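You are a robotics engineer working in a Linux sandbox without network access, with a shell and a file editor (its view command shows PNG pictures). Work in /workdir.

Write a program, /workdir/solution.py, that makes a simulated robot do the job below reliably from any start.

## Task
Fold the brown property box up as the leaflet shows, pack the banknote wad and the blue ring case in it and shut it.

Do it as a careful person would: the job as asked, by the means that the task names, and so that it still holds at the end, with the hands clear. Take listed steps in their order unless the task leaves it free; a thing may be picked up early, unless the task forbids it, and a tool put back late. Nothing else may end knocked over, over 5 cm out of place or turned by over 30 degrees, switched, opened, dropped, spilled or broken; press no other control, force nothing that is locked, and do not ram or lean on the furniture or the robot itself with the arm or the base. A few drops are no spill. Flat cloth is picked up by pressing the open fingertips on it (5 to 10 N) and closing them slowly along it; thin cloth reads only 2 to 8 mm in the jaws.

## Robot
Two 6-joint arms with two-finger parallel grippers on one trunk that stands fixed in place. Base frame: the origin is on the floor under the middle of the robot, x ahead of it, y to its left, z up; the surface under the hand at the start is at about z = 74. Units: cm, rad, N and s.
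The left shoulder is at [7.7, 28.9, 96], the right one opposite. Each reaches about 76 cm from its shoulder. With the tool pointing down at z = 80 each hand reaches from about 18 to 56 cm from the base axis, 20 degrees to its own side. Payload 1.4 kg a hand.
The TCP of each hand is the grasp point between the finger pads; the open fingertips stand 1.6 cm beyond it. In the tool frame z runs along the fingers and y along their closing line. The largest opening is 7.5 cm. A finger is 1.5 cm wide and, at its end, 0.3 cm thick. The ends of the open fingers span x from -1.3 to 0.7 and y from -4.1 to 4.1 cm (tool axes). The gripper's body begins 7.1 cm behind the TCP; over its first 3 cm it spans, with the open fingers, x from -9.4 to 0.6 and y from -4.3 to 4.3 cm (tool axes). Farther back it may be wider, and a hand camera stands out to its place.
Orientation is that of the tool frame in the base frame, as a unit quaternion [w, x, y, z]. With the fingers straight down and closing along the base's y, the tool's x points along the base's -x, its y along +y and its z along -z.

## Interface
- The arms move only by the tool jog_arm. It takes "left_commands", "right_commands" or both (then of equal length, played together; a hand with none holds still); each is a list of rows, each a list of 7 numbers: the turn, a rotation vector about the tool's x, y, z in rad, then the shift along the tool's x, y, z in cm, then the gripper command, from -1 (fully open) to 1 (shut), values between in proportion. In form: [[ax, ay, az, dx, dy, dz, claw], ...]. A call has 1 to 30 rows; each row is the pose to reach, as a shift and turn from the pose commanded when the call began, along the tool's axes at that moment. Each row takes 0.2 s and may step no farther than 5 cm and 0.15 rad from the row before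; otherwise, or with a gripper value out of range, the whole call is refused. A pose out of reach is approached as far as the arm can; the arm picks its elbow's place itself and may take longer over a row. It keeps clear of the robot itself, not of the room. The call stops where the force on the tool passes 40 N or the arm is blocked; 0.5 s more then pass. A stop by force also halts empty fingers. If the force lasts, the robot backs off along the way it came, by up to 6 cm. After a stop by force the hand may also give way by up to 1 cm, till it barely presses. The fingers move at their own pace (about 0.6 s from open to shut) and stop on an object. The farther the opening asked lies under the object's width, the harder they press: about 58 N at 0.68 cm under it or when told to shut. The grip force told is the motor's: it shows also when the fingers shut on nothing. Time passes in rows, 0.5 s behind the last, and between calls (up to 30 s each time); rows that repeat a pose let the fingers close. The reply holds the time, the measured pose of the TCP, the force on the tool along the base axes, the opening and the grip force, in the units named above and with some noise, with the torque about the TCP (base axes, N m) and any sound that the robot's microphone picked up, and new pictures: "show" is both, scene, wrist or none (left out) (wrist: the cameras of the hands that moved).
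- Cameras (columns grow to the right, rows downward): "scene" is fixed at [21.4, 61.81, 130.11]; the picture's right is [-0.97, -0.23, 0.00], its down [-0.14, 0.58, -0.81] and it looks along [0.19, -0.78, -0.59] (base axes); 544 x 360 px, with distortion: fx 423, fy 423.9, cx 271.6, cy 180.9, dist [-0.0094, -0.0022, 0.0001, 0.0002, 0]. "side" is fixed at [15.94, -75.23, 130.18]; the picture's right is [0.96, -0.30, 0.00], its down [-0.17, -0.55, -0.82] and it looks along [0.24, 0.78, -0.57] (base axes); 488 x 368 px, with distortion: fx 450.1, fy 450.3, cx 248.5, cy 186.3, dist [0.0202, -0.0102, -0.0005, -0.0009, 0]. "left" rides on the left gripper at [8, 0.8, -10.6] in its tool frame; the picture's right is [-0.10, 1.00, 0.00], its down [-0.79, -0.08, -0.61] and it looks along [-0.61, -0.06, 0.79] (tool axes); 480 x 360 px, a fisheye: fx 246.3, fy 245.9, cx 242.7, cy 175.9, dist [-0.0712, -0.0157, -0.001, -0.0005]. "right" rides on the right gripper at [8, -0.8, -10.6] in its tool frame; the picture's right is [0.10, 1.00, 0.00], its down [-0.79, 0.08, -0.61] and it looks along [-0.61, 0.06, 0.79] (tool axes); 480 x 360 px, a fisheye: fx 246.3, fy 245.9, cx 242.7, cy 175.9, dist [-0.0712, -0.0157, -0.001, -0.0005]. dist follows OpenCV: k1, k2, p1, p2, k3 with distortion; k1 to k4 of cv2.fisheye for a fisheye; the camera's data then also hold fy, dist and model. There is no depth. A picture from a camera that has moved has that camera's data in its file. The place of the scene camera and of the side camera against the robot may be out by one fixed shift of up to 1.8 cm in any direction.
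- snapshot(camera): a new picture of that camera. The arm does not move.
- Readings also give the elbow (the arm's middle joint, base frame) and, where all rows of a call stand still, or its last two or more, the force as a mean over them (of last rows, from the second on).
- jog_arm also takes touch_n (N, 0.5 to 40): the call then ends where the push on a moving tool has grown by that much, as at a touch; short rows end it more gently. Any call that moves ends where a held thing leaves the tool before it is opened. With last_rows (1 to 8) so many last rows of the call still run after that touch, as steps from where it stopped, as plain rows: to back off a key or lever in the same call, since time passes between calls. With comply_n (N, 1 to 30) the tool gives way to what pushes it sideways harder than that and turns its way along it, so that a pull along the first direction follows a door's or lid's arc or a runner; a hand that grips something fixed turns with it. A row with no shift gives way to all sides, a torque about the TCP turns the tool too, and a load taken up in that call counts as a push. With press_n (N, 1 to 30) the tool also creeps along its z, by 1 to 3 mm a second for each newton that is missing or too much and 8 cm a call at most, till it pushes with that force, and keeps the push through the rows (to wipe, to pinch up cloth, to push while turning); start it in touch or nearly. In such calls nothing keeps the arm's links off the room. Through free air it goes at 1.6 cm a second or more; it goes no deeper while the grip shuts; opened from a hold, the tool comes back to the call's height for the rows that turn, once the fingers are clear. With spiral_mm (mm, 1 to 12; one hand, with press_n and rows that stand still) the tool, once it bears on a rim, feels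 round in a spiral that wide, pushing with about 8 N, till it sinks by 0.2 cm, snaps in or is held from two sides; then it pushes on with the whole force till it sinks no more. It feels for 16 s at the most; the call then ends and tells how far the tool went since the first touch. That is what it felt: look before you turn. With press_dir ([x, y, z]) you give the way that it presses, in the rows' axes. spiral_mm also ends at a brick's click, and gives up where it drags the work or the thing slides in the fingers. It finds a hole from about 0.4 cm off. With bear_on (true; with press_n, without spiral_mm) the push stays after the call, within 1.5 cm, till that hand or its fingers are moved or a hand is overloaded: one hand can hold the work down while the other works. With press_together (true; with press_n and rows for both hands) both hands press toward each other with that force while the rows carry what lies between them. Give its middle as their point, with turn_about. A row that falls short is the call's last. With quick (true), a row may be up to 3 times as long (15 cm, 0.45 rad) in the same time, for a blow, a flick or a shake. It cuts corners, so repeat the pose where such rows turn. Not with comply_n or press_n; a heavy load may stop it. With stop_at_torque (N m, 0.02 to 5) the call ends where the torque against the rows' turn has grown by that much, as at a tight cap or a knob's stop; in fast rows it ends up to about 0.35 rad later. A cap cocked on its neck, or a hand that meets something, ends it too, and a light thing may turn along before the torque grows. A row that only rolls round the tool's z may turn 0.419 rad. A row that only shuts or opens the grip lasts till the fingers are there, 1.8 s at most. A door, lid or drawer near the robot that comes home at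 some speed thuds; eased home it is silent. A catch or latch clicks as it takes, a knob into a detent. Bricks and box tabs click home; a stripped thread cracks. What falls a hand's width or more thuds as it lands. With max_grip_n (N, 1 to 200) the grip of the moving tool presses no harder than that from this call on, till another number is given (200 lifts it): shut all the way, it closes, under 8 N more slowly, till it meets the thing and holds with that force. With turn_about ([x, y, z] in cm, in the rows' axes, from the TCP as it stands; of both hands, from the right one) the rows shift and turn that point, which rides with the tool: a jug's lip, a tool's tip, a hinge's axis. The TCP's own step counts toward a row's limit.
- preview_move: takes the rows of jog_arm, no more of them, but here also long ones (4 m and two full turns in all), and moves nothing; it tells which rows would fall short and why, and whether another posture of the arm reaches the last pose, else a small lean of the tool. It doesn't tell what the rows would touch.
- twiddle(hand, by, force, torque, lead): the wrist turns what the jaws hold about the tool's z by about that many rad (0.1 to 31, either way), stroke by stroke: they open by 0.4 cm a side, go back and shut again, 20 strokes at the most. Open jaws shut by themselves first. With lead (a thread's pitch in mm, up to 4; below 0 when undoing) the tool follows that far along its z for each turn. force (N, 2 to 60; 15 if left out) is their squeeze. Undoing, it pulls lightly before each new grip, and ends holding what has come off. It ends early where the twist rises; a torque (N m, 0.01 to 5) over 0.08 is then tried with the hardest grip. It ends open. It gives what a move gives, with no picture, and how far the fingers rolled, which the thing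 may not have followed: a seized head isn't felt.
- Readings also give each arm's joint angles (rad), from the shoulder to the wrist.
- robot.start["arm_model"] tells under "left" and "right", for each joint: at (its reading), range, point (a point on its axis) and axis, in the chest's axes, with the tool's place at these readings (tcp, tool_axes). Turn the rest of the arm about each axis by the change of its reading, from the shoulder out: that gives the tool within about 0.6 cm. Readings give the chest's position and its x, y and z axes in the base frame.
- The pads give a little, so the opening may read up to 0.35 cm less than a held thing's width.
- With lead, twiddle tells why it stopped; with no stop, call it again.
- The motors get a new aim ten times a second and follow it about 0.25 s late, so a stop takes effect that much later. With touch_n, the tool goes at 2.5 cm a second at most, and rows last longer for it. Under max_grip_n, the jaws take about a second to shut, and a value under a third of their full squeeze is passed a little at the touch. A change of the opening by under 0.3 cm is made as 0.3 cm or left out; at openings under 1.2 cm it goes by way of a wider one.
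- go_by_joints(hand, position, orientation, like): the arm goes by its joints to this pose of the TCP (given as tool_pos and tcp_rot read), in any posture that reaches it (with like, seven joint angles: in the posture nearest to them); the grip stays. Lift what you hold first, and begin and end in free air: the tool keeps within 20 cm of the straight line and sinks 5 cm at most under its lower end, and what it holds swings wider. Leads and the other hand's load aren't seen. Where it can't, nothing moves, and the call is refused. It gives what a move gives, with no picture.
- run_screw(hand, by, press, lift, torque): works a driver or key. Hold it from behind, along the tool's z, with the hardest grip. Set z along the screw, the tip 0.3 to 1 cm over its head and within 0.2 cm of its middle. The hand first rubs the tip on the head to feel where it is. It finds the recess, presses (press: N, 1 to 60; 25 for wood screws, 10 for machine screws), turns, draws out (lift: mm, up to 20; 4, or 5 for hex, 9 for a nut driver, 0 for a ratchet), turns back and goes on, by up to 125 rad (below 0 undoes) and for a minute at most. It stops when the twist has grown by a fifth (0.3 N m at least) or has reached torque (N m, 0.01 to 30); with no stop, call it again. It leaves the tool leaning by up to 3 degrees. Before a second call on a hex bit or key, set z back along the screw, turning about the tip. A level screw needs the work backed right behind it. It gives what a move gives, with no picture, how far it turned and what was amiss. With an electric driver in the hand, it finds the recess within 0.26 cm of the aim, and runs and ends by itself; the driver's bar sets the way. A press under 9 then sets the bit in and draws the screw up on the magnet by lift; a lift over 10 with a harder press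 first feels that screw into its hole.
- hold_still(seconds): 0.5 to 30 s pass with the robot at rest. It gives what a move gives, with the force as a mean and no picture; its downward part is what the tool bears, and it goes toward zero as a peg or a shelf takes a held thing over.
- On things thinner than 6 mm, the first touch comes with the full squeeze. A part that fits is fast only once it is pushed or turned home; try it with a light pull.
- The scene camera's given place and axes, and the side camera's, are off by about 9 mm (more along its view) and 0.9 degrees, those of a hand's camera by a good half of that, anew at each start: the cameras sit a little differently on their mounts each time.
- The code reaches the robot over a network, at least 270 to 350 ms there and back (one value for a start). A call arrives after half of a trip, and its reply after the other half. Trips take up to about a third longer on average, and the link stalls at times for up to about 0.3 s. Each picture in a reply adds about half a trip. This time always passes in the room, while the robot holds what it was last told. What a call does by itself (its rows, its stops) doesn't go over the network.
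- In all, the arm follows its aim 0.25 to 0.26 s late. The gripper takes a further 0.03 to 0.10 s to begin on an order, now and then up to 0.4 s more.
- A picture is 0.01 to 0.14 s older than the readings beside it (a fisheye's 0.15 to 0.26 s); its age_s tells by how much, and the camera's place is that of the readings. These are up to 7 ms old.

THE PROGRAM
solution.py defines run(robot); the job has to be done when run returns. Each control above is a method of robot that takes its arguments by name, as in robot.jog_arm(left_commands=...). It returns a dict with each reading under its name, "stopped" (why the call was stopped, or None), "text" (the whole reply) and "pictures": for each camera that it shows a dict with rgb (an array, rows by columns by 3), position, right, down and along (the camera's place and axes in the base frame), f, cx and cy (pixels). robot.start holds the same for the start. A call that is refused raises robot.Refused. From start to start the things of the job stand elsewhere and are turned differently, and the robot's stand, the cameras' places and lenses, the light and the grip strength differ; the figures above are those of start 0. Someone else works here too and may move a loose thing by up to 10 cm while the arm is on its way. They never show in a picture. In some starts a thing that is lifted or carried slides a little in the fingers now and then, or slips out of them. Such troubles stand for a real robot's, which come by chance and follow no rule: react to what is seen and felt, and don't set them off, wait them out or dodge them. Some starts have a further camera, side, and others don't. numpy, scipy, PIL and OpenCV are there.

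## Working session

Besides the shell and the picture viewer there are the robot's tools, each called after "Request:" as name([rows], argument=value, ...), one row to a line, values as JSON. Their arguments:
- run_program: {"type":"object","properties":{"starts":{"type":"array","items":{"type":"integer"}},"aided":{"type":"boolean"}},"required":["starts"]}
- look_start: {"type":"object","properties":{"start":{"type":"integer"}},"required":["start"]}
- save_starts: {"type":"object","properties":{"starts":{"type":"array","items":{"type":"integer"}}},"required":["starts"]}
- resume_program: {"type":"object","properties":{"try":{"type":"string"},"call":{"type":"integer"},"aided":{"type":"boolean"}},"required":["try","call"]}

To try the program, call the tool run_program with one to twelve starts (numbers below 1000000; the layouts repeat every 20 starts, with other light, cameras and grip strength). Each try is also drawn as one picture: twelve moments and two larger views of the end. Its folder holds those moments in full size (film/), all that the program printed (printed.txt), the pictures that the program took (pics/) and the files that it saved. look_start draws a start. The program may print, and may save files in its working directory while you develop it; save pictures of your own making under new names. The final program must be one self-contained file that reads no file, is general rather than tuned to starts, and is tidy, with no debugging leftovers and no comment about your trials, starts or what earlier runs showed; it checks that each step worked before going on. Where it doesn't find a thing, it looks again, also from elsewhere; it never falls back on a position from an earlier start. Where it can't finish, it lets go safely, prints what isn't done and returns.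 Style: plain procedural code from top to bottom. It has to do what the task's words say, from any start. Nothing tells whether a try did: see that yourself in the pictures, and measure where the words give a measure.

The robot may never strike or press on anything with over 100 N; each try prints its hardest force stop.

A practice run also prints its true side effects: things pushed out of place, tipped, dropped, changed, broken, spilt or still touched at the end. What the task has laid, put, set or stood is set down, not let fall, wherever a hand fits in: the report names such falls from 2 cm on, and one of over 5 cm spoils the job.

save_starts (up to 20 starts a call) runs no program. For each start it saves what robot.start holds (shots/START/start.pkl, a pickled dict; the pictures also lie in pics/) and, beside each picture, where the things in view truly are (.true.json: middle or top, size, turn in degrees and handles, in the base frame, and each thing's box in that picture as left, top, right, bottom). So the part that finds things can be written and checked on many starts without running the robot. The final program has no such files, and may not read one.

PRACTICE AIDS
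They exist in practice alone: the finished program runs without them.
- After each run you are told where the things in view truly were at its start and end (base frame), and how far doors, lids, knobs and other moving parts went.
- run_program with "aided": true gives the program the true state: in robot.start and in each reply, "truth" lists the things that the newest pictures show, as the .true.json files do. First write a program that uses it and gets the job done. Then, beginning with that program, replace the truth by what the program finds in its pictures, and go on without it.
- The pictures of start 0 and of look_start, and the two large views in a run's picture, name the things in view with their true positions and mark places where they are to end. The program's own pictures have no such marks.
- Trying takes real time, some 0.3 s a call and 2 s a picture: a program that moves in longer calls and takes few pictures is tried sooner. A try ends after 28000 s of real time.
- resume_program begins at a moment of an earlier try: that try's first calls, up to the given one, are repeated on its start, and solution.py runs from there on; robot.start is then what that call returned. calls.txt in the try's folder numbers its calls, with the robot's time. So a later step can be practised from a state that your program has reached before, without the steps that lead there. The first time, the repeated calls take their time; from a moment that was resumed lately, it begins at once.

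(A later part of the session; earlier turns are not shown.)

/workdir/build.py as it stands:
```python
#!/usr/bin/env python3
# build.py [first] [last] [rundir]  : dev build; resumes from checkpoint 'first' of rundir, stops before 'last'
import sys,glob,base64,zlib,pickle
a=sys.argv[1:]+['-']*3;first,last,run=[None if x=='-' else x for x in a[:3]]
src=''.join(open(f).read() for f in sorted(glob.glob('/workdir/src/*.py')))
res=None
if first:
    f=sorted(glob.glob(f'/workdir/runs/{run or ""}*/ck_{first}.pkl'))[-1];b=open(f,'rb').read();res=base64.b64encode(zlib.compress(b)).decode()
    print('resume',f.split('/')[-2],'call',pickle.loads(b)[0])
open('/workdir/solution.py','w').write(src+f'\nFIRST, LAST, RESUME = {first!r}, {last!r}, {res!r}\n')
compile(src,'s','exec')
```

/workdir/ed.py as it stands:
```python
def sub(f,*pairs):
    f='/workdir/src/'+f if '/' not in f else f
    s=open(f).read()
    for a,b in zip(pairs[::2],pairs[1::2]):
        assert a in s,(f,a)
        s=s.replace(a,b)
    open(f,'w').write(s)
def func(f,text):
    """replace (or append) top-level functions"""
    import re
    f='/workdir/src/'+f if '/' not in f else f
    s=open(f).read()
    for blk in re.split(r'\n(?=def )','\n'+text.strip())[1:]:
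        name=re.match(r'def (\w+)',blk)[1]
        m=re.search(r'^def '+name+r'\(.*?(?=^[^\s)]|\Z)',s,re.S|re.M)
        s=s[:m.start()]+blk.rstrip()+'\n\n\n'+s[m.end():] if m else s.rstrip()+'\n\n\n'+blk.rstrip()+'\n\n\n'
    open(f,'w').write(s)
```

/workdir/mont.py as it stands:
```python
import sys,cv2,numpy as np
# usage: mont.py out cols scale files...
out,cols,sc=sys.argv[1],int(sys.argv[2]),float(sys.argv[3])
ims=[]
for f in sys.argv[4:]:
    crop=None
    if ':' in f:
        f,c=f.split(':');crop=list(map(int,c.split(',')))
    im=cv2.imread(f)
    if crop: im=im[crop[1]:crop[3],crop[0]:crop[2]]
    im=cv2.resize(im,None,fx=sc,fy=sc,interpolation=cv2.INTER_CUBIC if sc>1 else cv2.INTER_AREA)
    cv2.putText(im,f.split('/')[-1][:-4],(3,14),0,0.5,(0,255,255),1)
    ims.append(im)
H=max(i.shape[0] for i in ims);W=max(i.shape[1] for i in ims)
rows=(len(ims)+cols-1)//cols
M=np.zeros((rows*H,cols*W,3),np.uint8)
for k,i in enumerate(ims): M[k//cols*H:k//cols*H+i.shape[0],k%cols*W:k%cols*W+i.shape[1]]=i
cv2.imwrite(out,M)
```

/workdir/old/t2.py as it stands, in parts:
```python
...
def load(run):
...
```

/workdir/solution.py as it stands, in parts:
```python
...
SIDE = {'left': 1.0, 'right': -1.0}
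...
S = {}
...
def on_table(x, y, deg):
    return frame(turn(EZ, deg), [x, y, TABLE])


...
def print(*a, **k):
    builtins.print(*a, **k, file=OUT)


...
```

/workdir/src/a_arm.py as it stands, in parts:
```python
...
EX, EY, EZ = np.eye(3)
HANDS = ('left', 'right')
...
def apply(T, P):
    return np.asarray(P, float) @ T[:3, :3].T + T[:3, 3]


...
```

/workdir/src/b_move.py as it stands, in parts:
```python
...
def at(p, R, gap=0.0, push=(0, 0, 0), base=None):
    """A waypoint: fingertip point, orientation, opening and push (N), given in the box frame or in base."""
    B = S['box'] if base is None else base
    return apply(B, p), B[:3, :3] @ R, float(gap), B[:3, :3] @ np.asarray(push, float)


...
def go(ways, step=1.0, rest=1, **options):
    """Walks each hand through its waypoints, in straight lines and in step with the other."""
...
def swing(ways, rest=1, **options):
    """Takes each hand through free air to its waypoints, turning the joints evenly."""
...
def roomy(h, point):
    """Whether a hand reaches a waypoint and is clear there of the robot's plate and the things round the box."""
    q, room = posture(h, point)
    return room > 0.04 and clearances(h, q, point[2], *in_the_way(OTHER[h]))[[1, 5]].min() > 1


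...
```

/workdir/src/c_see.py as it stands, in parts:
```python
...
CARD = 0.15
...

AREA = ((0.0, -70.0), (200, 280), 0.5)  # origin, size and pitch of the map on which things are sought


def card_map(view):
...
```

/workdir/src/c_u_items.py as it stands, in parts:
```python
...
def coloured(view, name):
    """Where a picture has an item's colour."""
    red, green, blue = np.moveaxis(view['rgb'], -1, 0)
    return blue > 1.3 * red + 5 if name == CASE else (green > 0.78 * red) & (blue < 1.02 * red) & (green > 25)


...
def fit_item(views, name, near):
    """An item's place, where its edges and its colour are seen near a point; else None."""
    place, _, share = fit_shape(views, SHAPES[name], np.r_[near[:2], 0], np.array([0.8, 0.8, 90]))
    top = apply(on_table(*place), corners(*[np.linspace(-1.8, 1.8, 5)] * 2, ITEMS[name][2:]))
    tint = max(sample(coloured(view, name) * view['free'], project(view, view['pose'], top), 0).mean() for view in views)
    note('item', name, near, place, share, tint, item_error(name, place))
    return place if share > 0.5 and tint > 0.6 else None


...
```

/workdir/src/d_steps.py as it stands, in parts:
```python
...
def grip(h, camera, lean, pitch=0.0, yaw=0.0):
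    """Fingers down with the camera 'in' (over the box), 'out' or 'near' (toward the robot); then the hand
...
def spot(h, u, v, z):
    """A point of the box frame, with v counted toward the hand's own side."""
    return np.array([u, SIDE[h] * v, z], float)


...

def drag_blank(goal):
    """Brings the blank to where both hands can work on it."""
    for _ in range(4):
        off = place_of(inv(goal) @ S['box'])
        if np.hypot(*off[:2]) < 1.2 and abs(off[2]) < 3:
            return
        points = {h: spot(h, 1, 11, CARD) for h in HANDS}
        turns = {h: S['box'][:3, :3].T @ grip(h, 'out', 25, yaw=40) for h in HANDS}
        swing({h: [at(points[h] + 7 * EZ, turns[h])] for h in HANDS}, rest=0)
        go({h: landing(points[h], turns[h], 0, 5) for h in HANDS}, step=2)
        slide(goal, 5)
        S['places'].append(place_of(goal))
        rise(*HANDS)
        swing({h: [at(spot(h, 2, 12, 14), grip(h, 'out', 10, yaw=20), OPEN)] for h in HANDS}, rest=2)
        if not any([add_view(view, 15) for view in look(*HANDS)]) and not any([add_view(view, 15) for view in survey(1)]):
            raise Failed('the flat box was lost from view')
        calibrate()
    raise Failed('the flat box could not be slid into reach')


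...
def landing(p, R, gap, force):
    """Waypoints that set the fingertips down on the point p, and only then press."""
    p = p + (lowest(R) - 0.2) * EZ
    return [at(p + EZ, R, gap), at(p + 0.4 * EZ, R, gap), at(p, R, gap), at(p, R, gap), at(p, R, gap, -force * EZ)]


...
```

```bash
cd /workdir && cat runs/063_start2/out.txt; cat > _e.py <<'E'
from ed import *
sub('c_see.py',"""on which things are sought
""","""on which things are sought
SURVEY = [(30, 20, 5, 0), (37, 22, 30, 5), (37, 34, 25, -15), (34, 13, 20, 0)]  # x, y, pitch and yaw of the hands
""")
E
python3 _e.py
cat > dry.py <<'E'
#!/usr/bin/env python3
# kinematic dry run of src/*.py: dry.py start[,start..] [laststage]   (ALL=1 lists every move)
import sys,collections,glob,pickle,os,builtins
def one(start,last):
    G={'__name__':'sol','FIRST':None,'LAST':last,'RESUME':None};exec(compile(''.join(open(f).read() for f in sorted(glob.glob('/workdir/src/*.py'))),'solution.py','exec'),G);np=G['np'];S=G['S']
    worst={};rows=[0,0]
    def play(paths,**k):
        plans={h:G['commands'](h,p) for h,p in paths.items()}
        q={h:G['joints'](h) for h in G['HANDS']}
        f=sys._getframe(1);tr=[];rows[0]+=1;rows[1]+=len(next(iter(paths.values())))
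        while f.f_code.co_name!='run':
            if f.f_code.co_name not in('go','swing','<lambda>','<listcomp>'): tr.append(f'{f.f_code.co_name}:{f.f_lineno}')
            f=f.f_back
        qc={h:G['ik'](h,S['cmd'][h],q[h])[0] for h in q}
        if 'leaflet' in S: things,sur=G['obstacles'](),G['surroundings']()
        for i,row in enumerate(zip(*paths.values())):
            for h,pt in zip(paths,row):
                q[h],room=G['posture'](h,pt,q[h]);o=G['OTHER'][h]
                qc[h]=G['ik'](h,plans[h][i][0],qc[h])[0]
                if 'leaflet' not in S or i%2 and i<len(paths[h])-1: continue
                c=np.r_[room*10,G['clearances'](h,q[h],pt[2],[G['apply'](G['true_pose'](o,q[o]),G['hand_points'](o,S['want'][o][2])),things[np.linalg.norm(things-pt[0],axis=1)>5],sur],G['balls'](o,q[o]))]
                c[[1,2,4]]=np.minimum(c[[1,2,4]],G['clearances'](h,qc[h],pt[2],[G['apply'](G['true_pose'](o,qc[o]),G['hand_points'](o,S['want'][o][2]))],G['balls'](o,qc[o]))[[0,1,3]])
                if tr[0].split(':')[0] in('pick','park','set_down','pack'): c[6]=9
                if not tr[0].startswith('travel'): c[5]=9
                key=h[0]+' '+'<'.join(tr[:3] if tr[0].startswith('travel') else tr[:2]);worst[key]=np.minimum(worst.get(key,c),c)
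        for h in paths:
            S['want'][h]=paths[h][-1];S['cmd'][h]=plans[h][-1][0];S['way'][h]=np.zeros(6);S['torque'][h]=np.zeros(6)
            j=np.zeros(7);j[G['LIVE']]=q[h];S['now'][h+'_joint angles']=j;S['now'][h+'_finger_gap']=paths[h][-1][2]
        S['heard']='click'
    G['play']=play;G['checkpoint']=lambda n:None
    exec(open('/workdir/dry_stubs.py').read(),G)
    class R: Refused=KeyError;hold_still=lambda **k:dict(S['now'],text='',pictures={})
    R.start=pickle.load(open(f'/workdir/shots/{start}/start.pkl','rb'))
    os.chdir('/tmp');G['run'](R);out=f'== {start} moves,rows {rows}\n'
    for k,c in worst.items():
        if os.environ.get('ALL') or c[0]<.3 or c[1]<0.8 or c[2]<0.8 or c[3]<-0.7 or c[4]<0.6 or c[5]<0.3 or c[6]<0.8: out+=f'{k} {c.round(1)}\n'
    return out+G['OUT'].getvalue()[-600:]
if __name__=='__main__':
    import multiprocessing as mp
    print('room*10,arm,slab,table,hand,box,things')
    for o in mp.Pool(2).starmap(one,[(int(s),(sys.argv[2:]+[None])[0]) for s in sys.argv[1].split(',')]): print(o.strip())
E
cat > dry_stubs.py <<'E'
_note=note
def note(*a):
    if a[0] in('places','tight route'): _note(*a)
def rep(*a): pass
def look(*a): return []
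def trace_edges(v,_f=trace_edges): return v and _f(v)
def felt(h): return np.array([0,-5.*SIDE[h],0])
_av,_fb,_fi,_fs,_cal=add_view,find_blank,find_item,fit_shape,calibrate
def add_view(v,t=2): return (_av(v,t) or True) if v else True
def plan_places(_f=plan_places):
    global look,fit_item,find_item,fit_shape,calibrate
    _f()
    look=lambda *a:[None]
    fit_item=lambda v,n,p:S['items'][n]
    find_item=lambda *a:None
    fit_shape=lambda v,s,g,d:(g,0*g,1)
    def calibrate(): S['box']=on_table(*S['places'][-1])
def study_blank(p,_f=study_blank):
    global look
    look=lambda *a:[None];_f(p)
def judge(v,g,d,s,sp,q): return s,q
def holds(h,w): return True
E
export OMP_NUM_THREADS=1 OPENBLAS_NUM_THREADS=1; time ./dry.py $(seq -s, 0 19) back
```

```text
[0] == before find
survey:784 < find_blank:748 < lay_out:1639 NameError("name 'SURVEY' is not defined")
[0] cpu 0.03
room*10,arm,slab,table,hand,box,things
== 0 moves,rows [42, 478]
[0] places [32.  6.  0.] [38.  0.  0.]
== 1 moves,rows [52, 539]
[0] places [36.  0.  0.] [38.  0.  0.]
== 2 moves,rows [40, 466]
[0] places [36.  0.  0.] [38.  0.  0.]
== 3 moves,rows [42, 502]
l travel:448<study_blank:770<study_blank:20 [ 1.8 -2.3  4.6  3.1 -1.6  3.   7.3]
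r drag_blank:1140 [ 2.6 11.4 -1.3 -0.   9.   9.  12.1]
r slide:1203<drag_blank:1141 [ 2.5 10.8 -0.8 -0.   8.3  9.  12.1]
[0] places [30.  6.  0.] [38.  0.  0.]
== 4 moves,rows [42, 498]
[0] places [36.  0.  0.] [38.  0.  0.]
== 5 moves,rows [52, 538]
l drag_blank:1140 [ 2.4 13.2 -1.3 -0.   8.9  9.  29.2]
l slide:1203<drag_blank:1141 [ 2.3 10.6 -1.3 -0.   8.3  9.  18.1]
[0] places [29.5  6.   0. ] [38.  0.  0.]
== 6 moves,rows [52, 535]
[0] places [36.  3.  0.] [38.  0.  0.]
== 7 moves,rows [49, 537]
[0] places [40.  0.  0.] [43.72  0.    0.  ]
== 8 moves,rows [50, 538]
[0] places [39.33  0.    0.  ] [42.33  0.    0.  ]
== 9 moves,rows [10, 76]
find_item:1063 < lay_out:1643 Failed('the ring case was not found')
== 10 moves,rows [42, 483]
[0] places [36.  0.  0.] [38.  0.  0.]
== 11 moves,rows [52, 546]
[0] places [34.  0.  0.] [38.  0.  0.]
== 12 moves,rows [52, 545]
l drag_blank:1140 [ 3.2 10.3  0.7 -0.   8.4  9.  16.1]
[0] places [30.5  6.   0. ] [38.  0.  0.]
== 13 moves,rows [52, 531]
[0] places [33.  6.  0.] [38.  0.  0.]
== 14 moves,rows [42, 498]
l travel:448<study_blank:770<study_blank:20 [1.9 0.  4.7 3.  4.  2.9 6.9]
[0] places [31.  6.  0.] [38.  0.  0.]
== 15 moves,rows [42, 488]
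l drag_blank:1140 [ 9.6 11.7  0.1 -0.1  8.8  9.  23.1]
l slide:1203<drag_blank:1141 [ 3.8  9.8 -0.1 -0.1  8.3  9.  19.3]
[0] places [27.5  6.   0. ] [38.  0.  0.]
== 16 moves,rows [50, 554]
[0] places [40.  0.  0.] [44.  0.  0.]
== 17 moves,rows [40, 490]
[0] places [36.  0.  0.] [38.  0.  0.]
== 18 moves,rows [52, 530]
[0] places [30.5  6.   0. ] [38.  0.  0.]
== 19 moves,rows [52, 547]
[0] places [35.  0.  0.] [38.  0.  0.]
real	1m24.727s
user	2m34.602s
sys	0m1.997s
```

```bash
cd /workdir && cat > _e.py <<'E'
from ed import *
sub('b_move.py',"[[1, 5]].min() > 1","[[0, 1, 3, 5]].min() > 1.5","is clear there of the robot's plate and the things round the box","is clear there of the robot and the things round the box")
sub('d_steps.py',"""        points = {h: spot(h, 1, 11, CARD) for h in HANDS}
        turns = {h: S['box'][:3, :3].T @ grip(h, 'out', 25, yaw=40) for h in HANDS}
        swing({h: [at(points[h] + 7 * EZ, turns[h])] for h in HANDS}, rest=0)
        go({h: landing(points[h], turns[h], 0, 5) for h in HANDS}, step=2)
""","""        holds = {h: drag_hold(h) for h in HANDS}
        swing({h: [at(p + 7 * EZ, R)] for h, (p, R) in holds.items()}, rest=0)
        go({h: landing(p, R, 0, 5) for h, (p, R) in holds.items()}, step=2)
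""","def drag_blank",'''def drag_hold(h):
    """Where a hand presses on the blank to slide it; close to the robot's plate its camera is turned away from that."""
    near = np.interp(apply(S['box'], spot(h, 1, 11, 0))[0], [22, 30], [1, 0])
    return spot(h, 1 + 2.5 * near, 11 - near, CARD), S['box'][:3, :3].T @ grip(h, 'out', 25, yaw=40 - 12 * near)


def drag_blank''')
E
python3 _e.py; sed -i "s/in('places','tight route')/in os.environ.get('N','tight route').split(',')/; 1i import os" dry_stubs.py;  export OMP_NUM_THREADS=1 OPENBLAS_NUM_THREADS=1; N=item,calibrate ./dry.py 9 back; ./dry.py 3,5,12,15,14,19 back
```

```text
room*10,arm,slab,table,hand,box,things
== 9 moves,rows [10, 76]
[0] calibrate 4 0.33 [38.41 13.83  1.33] {'right': 2, 'left': 2}
[0] item banknote wad [44.  34.5] [ 43.86  34.19 -22.31] 0.92 1.0 None
[0] item ring case [ 49.5 -17.5] [ 50.29 -18.55  33.38] 0.85 0.52 None
find_item:1063 < lay_out:1648 Failed('the ring case was not found')
room*10,arm,slab,table,hand,box,things
== 3 moves,rows [40, 473]
== 5 moves,rows [52, 536]
l drag_blank:1145 [ 2.9 11.7 -1.3 -0.   8.1  9.  26.3]
l slide:1208<drag_blank:1146 [ 2.9  9.8 -1.3 -0.   7.5  9.  16.1]
== 12 moves,rows [52, 545]
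== 15 moves,rows [41, 481]
== 14 moves,rows [41, 491]
== 19 moves,rows [52, 546]
```

```bash
cd /workdir && cat > _e.py <<'E'
from ed import *
func('d_steps.py','''def drag_hold(h):
    """Where a hand presses on the blank to slide it: farther out, the closer the blank lies to the robot's plate."""
    x = apply(S['box'], spot(h, 1, 11, 0))[0]
    u, v, yaw = (np.interp(x, [19, 24, 30], values) for values in ((8, 3.5, 1), (7.5, 10, 11), (25, 30, 40)))
    return spot(h, u, v, CARD), S['box'][:3, :3].T @ grip(h, 'out', 25, yaw=yaw)
''')
sub('c_u_items.py',"blue > 1.3 * red + 5","blue > 1.15 * red + 5","tint > 0.6","tint > 0.45")
E
python3 _e.py; export OMP_NUM_THREADS=1 OPENBLAS_NUM_THREADS=1; ./dry.py 3,5,9,15,12,18 back; ./build.py - back
cat > last.sh <<'E'
#!/bin/bash
# last.sh [width] [grep pattern]: output of all tries of the last run
D=$(ls -d /workdir/runs/* | tail -1); ln -sfn $D /workdir/L
for d in ${D%_start*}_start*; do echo "## ${d##*/}"; grep -v -e '^$' -e '== before' $d/out.txt | grep -E "${2:-.}" | cut -c1-${1:-220}; done
E
```

```text
room*10,arm,slab,table,hand,box,things
== 3 moves,rows [40, 473]
== 5 moves,rows [52, 536]
== 9 moves,rows [50, 548]
== 15 moves,rows [41, 481]
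== 12 moves,rows [52, 545]
== 18 moves,rows [52, 530]
```

Request:
run_program(starts=[2,5,15], aided=true)

```text
start 2: the program ran to its end; ended at 81 s after 43 calls; force stops 0; side effects: none; picture: runs/064_start2/film.png
truly, at the start (base frame, cm): brown property box middle [42.1, -11.2, 74.1], turned -115.0 degrees; banknote wad middle [58.1, 13.2, 74.9], turned 170.0 degrees; brown property box inside top [42.5, -11.4, 74.2], turned -115.0 degrees; blue ring case middle [55.9, -44.2, 75.2], turned 71.0 degrees; brown property box right inner wall middle [35.2, -26.2, 74.1], turned to -0.0 degrees (shut 90.0, open 0.0); brown property box right wall top middle [36.3, -23.8, 74.1], turned to -0.0 degrees (shut 90.0, open 0.0); brown property box right outer wall middle [37.5, -21.3, 74.1], turned to -0.0 degrees (shut 90.0, open 0.0); brown property box right front ear middle [31.2, -17.7, 74.1], turned to -0.0 degrees (shut 90.0, open 0.0); brown property box right back ear middle [44.3, -23.7, 74.1], turned to 0.0 degrees (shut 90.0, open 0.0)
truly, at the end (base frame, cm): brown property box middle [42.1, -11.2, 74.1], turned -115.0 degrees; banknote wad middle [58.2, 13.5, 74.9], turned 170.0 degrees; brown property box inside top [42.5, -11.4, 74.2], turned -115.0 degrees; blue ring case middle [55.9, -44.2, 75.2], turned 71.0 degrees; brown property box left inner wall middle [49.0, 3.8, 74.1], turned to -0.0 degrees (shut 90.0, open 0.0); brown property box left wall top middle [47.9, 1.4, 74.1], turned to -0.0 degrees (shut 90.0, open 0.0); brown property box left outer wall middle [46.8, -1.1, 74.1], turned to -0.0 degrees (shut 90.0, open 0.0); brown property box left back ear middle [53.0, -4.7, 74.1], turned to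 0.0 degrees (shut 90.0, open 0.0); brown property box left front ear middle [39.9, 1.3, 74.1], turned to -0.0 degrees (shut 90.0, open 0.0); brown property box right front ear middle [31.2, -17.7, 74.1], turned to -0.0 degrees (shut 90.0, open 0.0); brown property box left lid wing middle [59.5, -8.7, 74.1], turned to 0.0 degrees (shut 90.0, open 0.0); brown property box right wall top middle [36.3, -23.8, 74.1], turned to -0.0 degrees (shut 90.0, open 0.0); brown property box right outer wall middle [37.5, -21.3, 74.1], turned to -0.0 degrees (shut 90.0, open 0.0); brown property box right inner wall middle [35.2, -26.2, 74.1], turned to -0.0 degrees (shut 90.0, open 0.0); brown property box front wall middle [35.5, -8.1, 74.1], turned to 0.0 degrees (shut 90.0, open 0.0); property box leaflet middle [80.6, 0.4, 87.3], turned -102.0 degrees
truly, parts that move: brown property box right inner wall turns from 90 (shut) to 0 (open) degrees: -0 at the start, -0 to -0 on the way, -0 at the end; brown property box right wall top turns from 90 (shut) to 0 (open) degrees: -0 at the start, -0 to -0 on the way, -0 at the end; brown property box right outer wall turns from 90 (shut) to 0 (open) degrees: -0 at the start, -0 to -0 on the way, -0 at the end; brown property box right front ear turns from 90 (shut) to 0 (open) degrees: -0 at the start, -0 to -0 on the way, -0 at the end; brown property box right back ear turns from 90 (shut) to 0 (open) degrees: 0 at the start, 0 to 0 on the way, 0 at the end; brown property box front wall turns from 90 (shut) to 0 (open) degrees: 0 at the start, 0 to 0 on the way, 0 at the end; brown property box back wall turns from 90 (shut) to 0 (open) degrees: -0 at the start, -0 to -0 on the way, -0 at the end; brown property box left front ear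 turns from 90 (shut) to 0 (open) degrees: -0 at the start, -0 to -0 on the way, -0 at the end

start 5: the program ran to its end; ended at 201 s after 96 calls; force stops 0; side effects: none; picture: runs/064_start5/film.png
truly, at the start (base frame, cm): brown property box middle [26.4, 2.1, 74.1], turned -51.0 degrees; banknote wad middle [33.9, 26.9, 74.9], turned 117.0 degrees; brown property box inside top [26.7, 2.3, 74.2], turned -51.0 degrees; blue ring case middle [41.0, -33.2, 75.2], turned 86.0 degrees; brown property box right inner wall middle [36.8, -10.7, 74.1], turned to -0.0 degrees (shut 90.0, open 0.0); brown property box left lid wing middle [31.8, 18.8, 74.1], turned to 0.0 degrees (shut 90.0, open 0.0); brown property box right wall top middle [35.2, -8.6, 74.1], turned to -0.0 degrees (shut 90.0, open 0.0); brown property box tuck flap middle [43.1, 15.6, 74.1], turned to -0.0 degrees (shut 90.0, open 0.0); brown property box lid middle [37.8, 11.3, 74.1], turned to -0.0 degrees (shut 90.0, open 0.0); brown property box right front ear middle [27.4, -10.5, 74.1], turned to -0.0 degrees (shut 90.0, open 0.0); brown property box right outer wall middle [33.4, -6.5, 74.1], turned to -0.0 degrees (shut 90.0, open 0.0); brown property box left back ear middle [25.4, 14.7, 74.1], turned to 0.0 degrees (shut 90.0, open 0.0); brown property box back wall middle [32.1, 6.7, 74.1], turned to -0.0 degrees (shut 90.0, open 0.0); brown property box right back ear middle [38.6, -1.5, 74.1], turned to 0.0 degrees (shut 90.0, open 0.0); brown property box right lid wing middle [43.9, 3.9, 74.1], turned to 0.0 degrees (shut 90.0, open 0.0); brown property box front wall middle [20.8, -2.5, 74.1], turned to 0.0 degrees (shut 90.0, open 0.0)
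truly, at the end (base frame, cm): brown property box middle [29.4, 6.0, 74.1], turned -87.0 degrees; banknote wad middle [45.1, 40.1, 74.9], turned 90.0 degrees; brown property box inside top [29.8, 6.0, 74.2], turned -87.0 degrees; blue ring case middle [45.6, -38.8, 75.2], turned 99.0 degrees; brown property box right wall top middle [30.2, -7.8, 74.1], turned to 0.1 degrees (shut 90.0, open 0.0); brown property box right inner wall middle [30.3, -10.5, 74.1], turned to -0.0 degrees (shut 90.0, open 0.0); brown property box right outer wall middle [30.0, -5.1, 74.1], turned to -0.0 degrees (shut 90.0, open 0.0); brown property box right front ear middle [22.8, -4.8, 74.1], turned to 0.0 degrees (shut 90.0, open 0.0); brown property box right back ear middle [37.2, -4.0, 74.1], turned to 0.0 degrees (shut 90.0, open 0.0); brown property box right lid wing middle [44.7, -2.8, 74.1], turned to 0.0 degrees (shut 90.0, open 0.0); brown property box front wall middle [22.1, 5.6, 74.1], turned to 0.0 degrees (shut 90.0, open 0.0); brown property box back wall middle [36.8, 6.4, 74.1], turned to -0.0 degrees (shut 90.0, open 0.0); brown property box left inner wall middle [28.5, 22.4, 74.1], turned to -0.0 degrees (shut 90.0, open 0.0); brown property box left wall top middle [28.7, 19.8, 74.1], turned to -0.0 degrees (shut 90.0, open 0.0); brown property box left outer wall middle [28.8, 17.0, 74.1], turned to 0.0 degrees (shut 90.0, open 0.0); brown property box lid middle [44.0, 6.7, 74.1], turned to 0.0 degrees (shut 90.0, open 0.0)
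truly, parts that move: brown property box right inner wall turns from 90 (shut) to 0 (open) degrees: -0 at the start, -0 to -0 on the way, -0 at the end; brown property box left lid wing turns from 90 (shut) to 0 (open) degrees: 0 at the start, 0 to 0 on the way, 0 at the end; brown property box right wall top turns from 90 (shut) to 0 (open) degrees: -0 at the start, -0 to 0.1 on the way, 0.1 at the end; brown property box tuck flap turns from 90 (shut) to 0 (open) degrees: -0 at the start, -0 to -0 on the way, 0 at the end; brown property box lid turns from 90 (shut) to 0 (open) degrees: -0 at the start, -0 to -0 on the way, 0 at the end; brown property box right front ear turns from 90 (shut) to 0 (open) degrees: -0 at the start, -0 to -0 on the way, 0 at the end; brown property box right outer wall turns from 90 (shut) to 0 (open) degrees: -0 at the start, -0 to -0 on the way, -0 at the end; brown property box left back ear turns from 90 (shut) to 0 (open) degrees: 0 at the start, 0 to 0 on the way, 0 at the end

start 15: the program ran to its end; ended at 182 s after 83 calls; force stops 0; side effects: none; picture: runs/064_start15/film.png
truly, at the start (base frame, cm): brown property box middle [31.6, -12.9, 74.1], turned -61.0 degrees; banknote wad middle [37.9, 12.3, 74.9], turned 8.0 degrees; brown property box inside top [31.9, -12.7, 74.2], turned -61.0 degrees; blue ring case middle [36.9, -39.9, 75.2], turned 98.0 degrees; brown property box right front ear middle [30.3, -25.5, 74.1], turned to -0.0 degrees (shut 90.0, open 0.0); brown property box right inner wall middle [39.5, -27.4, 74.1], turned to -0.0 degrees (shut 90.0, open 0.0); brown property box right wall top middle [38.2, -25.1, 74.1], turned to -0.0 degrees (shut 90.0, open 0.0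); brown property box right outer wall middle [36.9, -22.7, 74.1], turned to -0.0 degrees (shut 90.0, open 0.0); brown property box front wall middle [25.2, -16.4, 74.1], turned to 0.0 degrees (shut 90.0, open 0.0); brown property box right back ear middle [42.9, -18.6, 74.1], turned to 0.0 degrees (shut 90.0, open 0.0); brown property box back wall middle [38.1, -9.4, 74.1], turned to -0.0 degrees (shut 90.0, open 0.0); brown property box right lid wing middle [49.1, -14.3, 74.1], turned to 0.0 degrees (shut 90.0, open 0.0); brown property box left front ear middle [20.3, -7.2, 74.1], turned to -0.0 degrees (shut 90.0, open 0.0); brown property box left outer wall middle [26.3, -3.2, 74.1], turned to -0.0 degrees (shut 90.0, open 0.0); brown property box lid middle [44.4, -5.9, 74.1], turned to -0.0 degrees (shut 90.0, open 0.0); brown property box left lid wing middle [39.9, 2.5, 74.1], turned to 0.0 degrees (shut 90.0, open 0.0)
truly, at the end (base frame, cm): brown property box middle [28.1, 5.7, 74.1], turned -88.0 degrees; banknote wad middle [45.5, 39.2, 74.9], turned 91.0 degrees; brown property box inside top [28.5, 5.7, 74.2], turned -88.0 degrees; blue ring case middle [36.9, -39.9, 75.2], turned 98.0 degrees; brown property box right wall top middle [28.5, -8.1, 74.1], turned to 0.1 degrees (shut 90.0, open 0.0); brown property box right inner wall middle [28.6, -10.8, 74.1], turned to -0.0 degrees (shut 90.0, open 0.0); brown property box right outer wall middle [28.4, -5.4, 74.1], turned to -0.0 degrees (shut 90.0, open 0.0); brown property box right front ear middle [21.2, -4.9, 74.1], turned to 0.0 degrees (shut 90.0, open 0.0); brown property box right back ear middle [35.6, -4.5, 74.1], turned to 0.0 degrees (shut 90.0, open 0.0); brown property box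 right lid wing middle [43.1, -3.4, 74.1], turned to 0.0 degrees (shut 90.0, open 0.0); brown property box front wall middle [20.7, 5.5, 74.1], turned to 0.0 degrees (shut 90.0, open 0.0); brown property box back wall middle [35.4, 6.0, 74.1], turned to -0.0 degrees (shut 90.0, open 0.0); brown property box left inner wall middle [27.5, 22.2, 74.1], turned to -0.0 degrees (shut 90.0, open 0.0); brown property box left wall top middle [27.6, 19.5, 74.1], turned to 0.2 degrees (shut 90.0, open 0.0); brown property box left outer wall middle [27.7, 16.8, 74.1], turned to -0.0 degrees (shut 90.0, open 0.0); brown property box lid middle [42.6, 6.2, 74.1], turned to 0.0 degrees (shut 90.0, open 0.0)
truly, parts that move: brown property box right front ear turns from 90 (shut) to 0 (open) degrees: -0 at the start, -0 to -0 on the way, 0 at the end; brown property box right inner wall turns from 90 (shut) to 0 (open) degrees: -0 at the start, -0 to -0 on the way, -0 at the end; brown property box right wall top turns from 90 (shut) to 0 (open) degrees: -0 at the start, -0 to 0.1 on the way, 0.1 at the end; brown property box right outer wall turns from 90 (shut) to 0 (open) degrees: -0 at the start, -0 to -0 on the way, -0 at the end; brown property box front wall turns from 90 (shut) to 0 (open) degrees: 0 at the start, 0 to 0 on the way, 0 at the end; brown property box right back ear turns from 90 (shut) to 0 (open) degrees: 0 at the start, 0 to 0 on the way, 0 at the end; brown property box back wall turns from 90 (shut) to 0 (open) degrees: -0 at the start, -0 to -0 on the way, -0 at the end; brown property box right lid wing turns from 90 (shut) to 0 (open) degrees: 0 at the start, 0 to 0 on the way, 0 at the end
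```

```bash
cd /workdir && ./last.sh 170
```

```text
## 064_start15
[10] blank 0.57 [ 30.  -12.5  25. ]
[10] calibrate 12 0.49 [ 31.17 -13.07  28.64] {'right': 2, 'left': 2}
[10] item banknote wad [37.5 12. ] [37.39 12.29  7.47] 0.94 1.0 [-0.51 -0.01 -0.53]
[10] item ring case [ 36.5 -39.5] [ 36.4  -39.99   6.48] 0.91 0.96 [-0.5  -0.09 -1.52]
[24] calibrate 18 0.62 [ 31.21 -12.98  28.62] {'right': 2, 'left': 2}
[24] places [27.5  6.   0. ] [38.  0.  0.]
[24] after find box [31.6, -12.9, 74.1] y29 t0 
[26] item banknote wad [37.39 12.29  7.47] [37.46 12.34  7.12] 0.77 0.52 [-0.44  0.04 -0.88]
[28] grip  | l tip [17.43 19.24  0.64] err [-0.19  0.01  0.04] gap 5.15
[31] down  | l tip [37.34 39.46  0.74] err [0.1  0.   0.14] gap 5.15
[35] item banknote wad [68. 60.] [67.99 60.02 -5.61] 0.05 0.4 [22.49 20.82 83.39]
[35] item banknote wad [54. 54.] [ 53.2   53.28 -63.4 ] 0.44 1.0 [ 7.7  14.08 25.6 ]
[35] item banknote wad [46. 39.] [45.06 39.51 90.3 ] 0.84 0.84 [-0.44  0.31 -0.7 ]
[36] after park 
[39] lags {'left': array([ 0.19, -0.2 , -0.  ]), 'right': array([ 0.11, -0.19,  0.  ])} box [27.6, 4.3, 74.1] y4 t0 
[40] lags {'left': array([ 0.15, -0.18, -0.  ]), 'right': array([ 0.1 , -0.16,  0.  ])} 
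[45] calibrate 20 0.62 [27.14  4.28  4.11] {'right': 2, 'left': 2}
[48] lags {'left': array([ 0.14, -0.04,  0.  ]), 'right': array([-0.18,  0.07, -0.  ])} box [28.1, 5.7, 74.1] y2 t0 
[53] calibrate 22 0.63 [27.61  5.71  1.79] {'right': 2, 'left': 2}
[53] after drag 
[83] calibrate 36 0.77 [27.61  5.7   1.86] {'right': 2, 'left': 2}
[83] after study 
[83] cpu 18.61
## 064_start2
[10] blank 0.44 [ 42.5 -13.  -25. ]
[10] calibrate 7 0.29 [ 43.01 -12.01 -24.81] {'right': 2, 'left': 2}
[10] item banknote wad [59.5 13. ] [ 58.71  12.48 -10.14] 0.8 1.0 [ 0.61 -0.72 -0.14]
[10] item ring case [ 56.  -44.5] [ 56.82 -45.26 -22.52] 0.76 0.8 [ 0.92 -1.06 -3.52]
[16] study failed right [ 2.  8. 15.]
[18] study failed right [ 6.  0. 11.]
[20] calibrate 9 0.49 [ 42.65 -11.87 -25.01] {'right': 2, 'left': 2}
[20] places [36.  0.  0.] [38.  0.  0.]
[20] after find box [42.1, -11.2, 74.1] y-25 t0 
[22] item banknote wad [ 58.71  12.48 -10.14] [57.75 12.85 82.37] 0.71 0.2 [ -0.35  -0.35 -87.63]
[22] item banknote wad [61.5 13.5] [60.97 12.69 -5.85] 0.57 0.64 [ 2.87 -0.51  4.15]
[24] item banknote wad [60.97 12.69 -5.85] [60.98 12.99 80.29] 0.53 0.0 [  2.88  -0.21 -89.71]
[24] item banknote wad [ 70. -70.] [ 70. -70.   0.] 0.0 0.16 [ 11.9 -83.2  10. ]
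[24] item banknote wad [73.  19.5] [ 73.55  18.84 -78.85] 0.42 1.0 [ 15.45   5.64 -68.85]
[24] item banknote wad [61.5  3.5] [61.39  3.4   1.53] 0.61 0.6 [ 3.29 -9.8  11.53]
[26] item banknote wad [61.39  3.4   1.53] [61.07  2.96 45.78] 0.45 0.0 [  2.97 -10.24  55.78]
[26] item banknote wad [58.5 11.5] [58.13 11.41 -8.8 ] 0.62 1.0 [ 0.03 -1.79  1.2 ]
[28] item banknote wad [58.13 11.41 -8.8 ] [ 57.93   9.78 -10.47] 0.61 0.24 [-0.17 -3.42 -0.47]
[28] item banknote wad [61. 13.] [ 60.63  12.99 -83.13] 0.56 0.8 [  2.53  -0.21 -73.13]
[30] item banknote wad [ 60.63  12.99 -83.13] [59.41 12.91 74.34] 0.61 0.24 [ 1.31 -0.29 84.34]
[30] item banknote wad [61.5  3. ] [61.35  2.91  3.99] 0.53 0.44 [  3.25 -10.29  13.99]
[30] item banknote wad [73. 19.] [ 73.45  18.52 -76.51] 0.34 1.0 [ 15.35   5.32 -66.51]
[30] item banknote wad [52.5  3.5] [51.4   3.13 -3.25] 0.38 0.36 [ -6.7  -10.07   6.75]
[36] item banknote wad [58.5 12. ] [58.41 12.3  -9.66] 0.91 1.0 [ 0.31 -0.9   0.34]
[38] item banknote wad [58.41 12.3  -9.66] [58.16 13.43 80.52] 0.73 0.48 [  0.06   0.23 -89.48]
[40] grip  | l tip [ 3.27 29.39  0.57] err [-0.09 -0.1  -0.03] gap 6.58
[43] item banknote wad [58.16 13.43 80.52] [57.71 13.75 80.49] 0.69 0.44 [ -0.49   0.25 -89.51]
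[43] item banknote wad [61.  13.5] [ 60.5   13.82 -31.95] 0.54 0.64 [  2.3    0.32 -21.95]
pick:1613 < park:1634 < <lambda>:1655 Failed('the banknote wad could not be picked up')
[43] cpu 14.47
## 064_start5
[10] blank 0.61 [28.  0. 40.]
[10] calibrate 12 0.55 [26.3   1.45 38.87] {'right': 2, 'left': 2}
[10] item banknote wad [34. 27.] [ 33.87  26.18 -62.79] 0.88 0.88 [-0.03 -0.72  0.21]
[10] item ring case [ 40.5 -33. ] [ 40.46 -33.68  -1.89] 0.84 1.0 [-0.54 -0.48  2.11]
[24] calibrate 18 0.6 [26.26  1.6  38.77] {'right': 2, 'left': 2}
[24] places [29.5  6.   0. ] [38.  0.  0.]
[24] after find box [26.4, 2.1, 74.1] y39 t0 
[26] item banknote wad [ 33.87  26.18 -62.79] [ 33.85  26.4  -63.43] 0.79 0.68 [-0.05 -0.5  -0.43]
[28] grip  | l tip [21.45 14.71  0.47] err [ 0.01  0.12 -0.13] gap 5.14
[31] down  | l tip [38.5  17.97  0.64] err [0.15 0.16 0.04] gap 5.14
[35] item banknote wad [64. 59.] [ 64.13  59.06 -29.76] 0.04 0.24 [19.03 18.96 60.24]
[35] item banknote wad [34.  33.5] [34.77 34.14 83.69] 0.23 0.16 [-10.33  -5.96  -6.31]
[35] item banknote wad [44. 39.] [45.03 39.69 89.48] 0.81 0.36 [-0.07 -0.41 -0.52]
[41] item banknote wad [44.5 39.5] [ 44.99  39.52 -90.6 ] 0.91 1.0 [-0.11 -0.58 -0.6 ]
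[44] item ring case [ 40.46 -33.68  -1.89] [ 40.45 -34.09 -16.06] 0.59 0.92 [ -0.55  -0.89 -12.06]
[46] grip  | r tip [-11.52 -36.75   0.51] err [-0.23 -0.04 -0.09] gap 4.96
[49] down  | r tip [-10.99 -43.82   0.69] err [ 0.14 -0.04  0.09] gap 4.91
[53] item ring case [ 45.  -39.5] [ 45.36 -39.46  13.62] 0.62 1.0 [-0.24 -0.66  4.62]
[54] after park 
[57] lags {'left': array([-0.51,  0.12, -0.  ]), 'right': array([-0.23, -0.11, -0.  ])} box [29.8, 5.9, 74.1] y3 t0 
[58] lags {'left': array([-0.61,  0.15, -0.  ]), 'right': array([-0.12, -0.1 , -0.  ])} 
[59] lags {'left': array([-0.27, -0.07, -0.  ]), 'right': array([ 0.14, -0.15, -0.  ])} box [29.5, 6.0, 74.1] y3 t0 
[60] lags {'left': array([-0.15, -0.12, -0.  ]), 'right': array([ 0.18, -0.2 , -0.  ])} 
[66] calibrate 20 0.6 [29.29  5.54  2.6 ] {'right': 2, 'left': 2}
[66] after drag box [29.4, 6.0, 74.1] y3 t0 
[96] calibrate 34 0.8 [29.29  5.44  2.67] {'right': 2, 'left': 2}
[96] after study 
[96] cpu 17.75
```

```bash
cd /workdir && R=runs/064_start2/pics; python3 mont.py m.png 6 0.66 $R/00[2-9]*.png $R/01*.png $R/022* $R/038* runs/064_start5/pics/0{26,35,44,53}* | tail -1; ls $R | tr '\n' ' ' | sed 's/[0-9a-z_.]*json //g'
```

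```text
000_left.png 000_right.png 000_scene.png 000_side.png 002_scene.png 003_right.png 004_left.png 005_side.png 007_scene.png 008_right.png 009_left.png 010_side.png 014_left.png 018_right.png 021_right.png 023_right.png 026_left.png 028_left.png 031_left.png 033_left.png 036_left.png 040_scene.png 041_right.png 042_left.png 043_side.png 046_left.png 052_left.png [ WARN:0@0.093] global loadsave.cpp:275 findDecoder imread_('runs/064_start2/pics/022*'): can't open/read file: check file path/integrity
Traceback (most recent call last):
  File "/workdir/mont.py", line 11, in <module>
    im=cv2.resize(im,None,fx=sc,fy=sc,interpolation=cv2.INTER_CUBIC if sc>1 else cv2.INTER_AREA)
cv2.error: OpenCV(4.12.0) /io/opencv/modules/imgproc/src/resize.cpp:4208: error: (-215:Assertion failed) !ssize.empty() in function 'resize'
```

View /workdir/m.png

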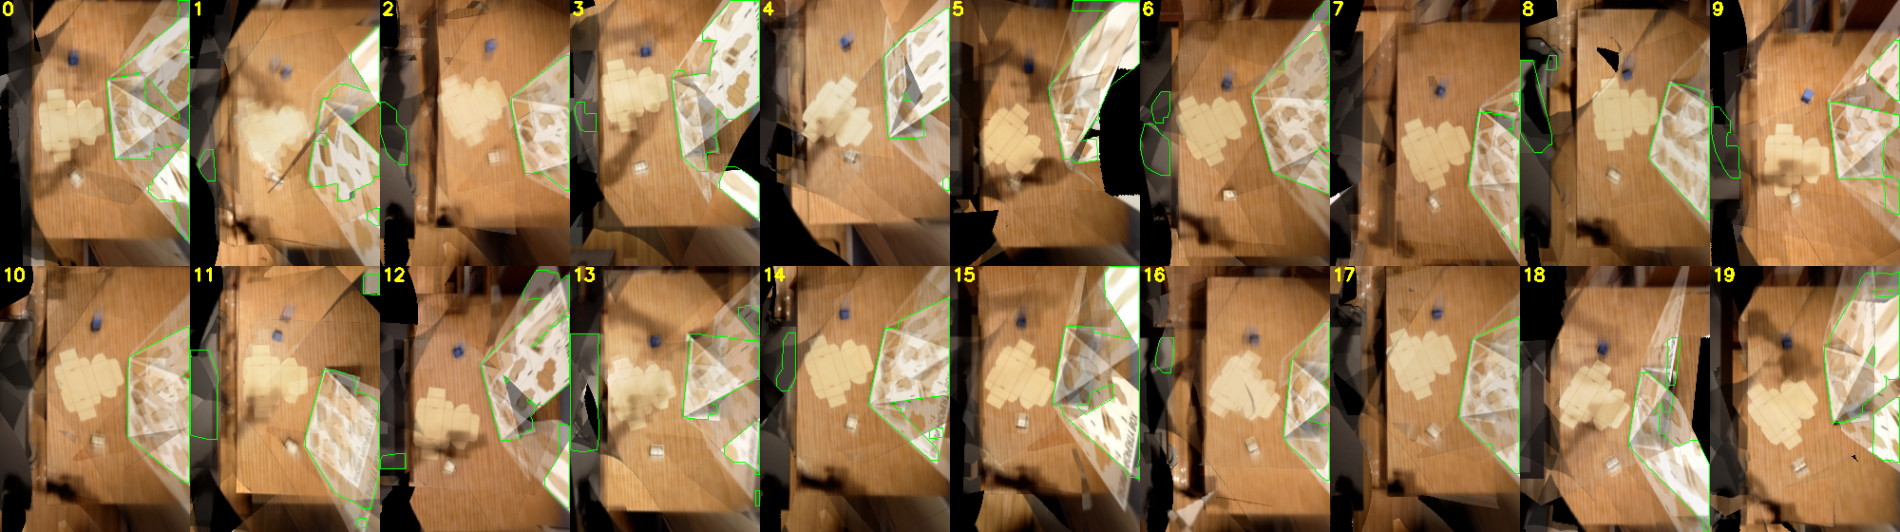

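```bash
cd /workdir && rm m.png; R=runs/064_start2/pics; python3 mont.py m.png 5 0.75 $R/00[3489]*.png $R/01[048]*.png $R/02[16]*png $R/046*png
```

```text
(no output)
```

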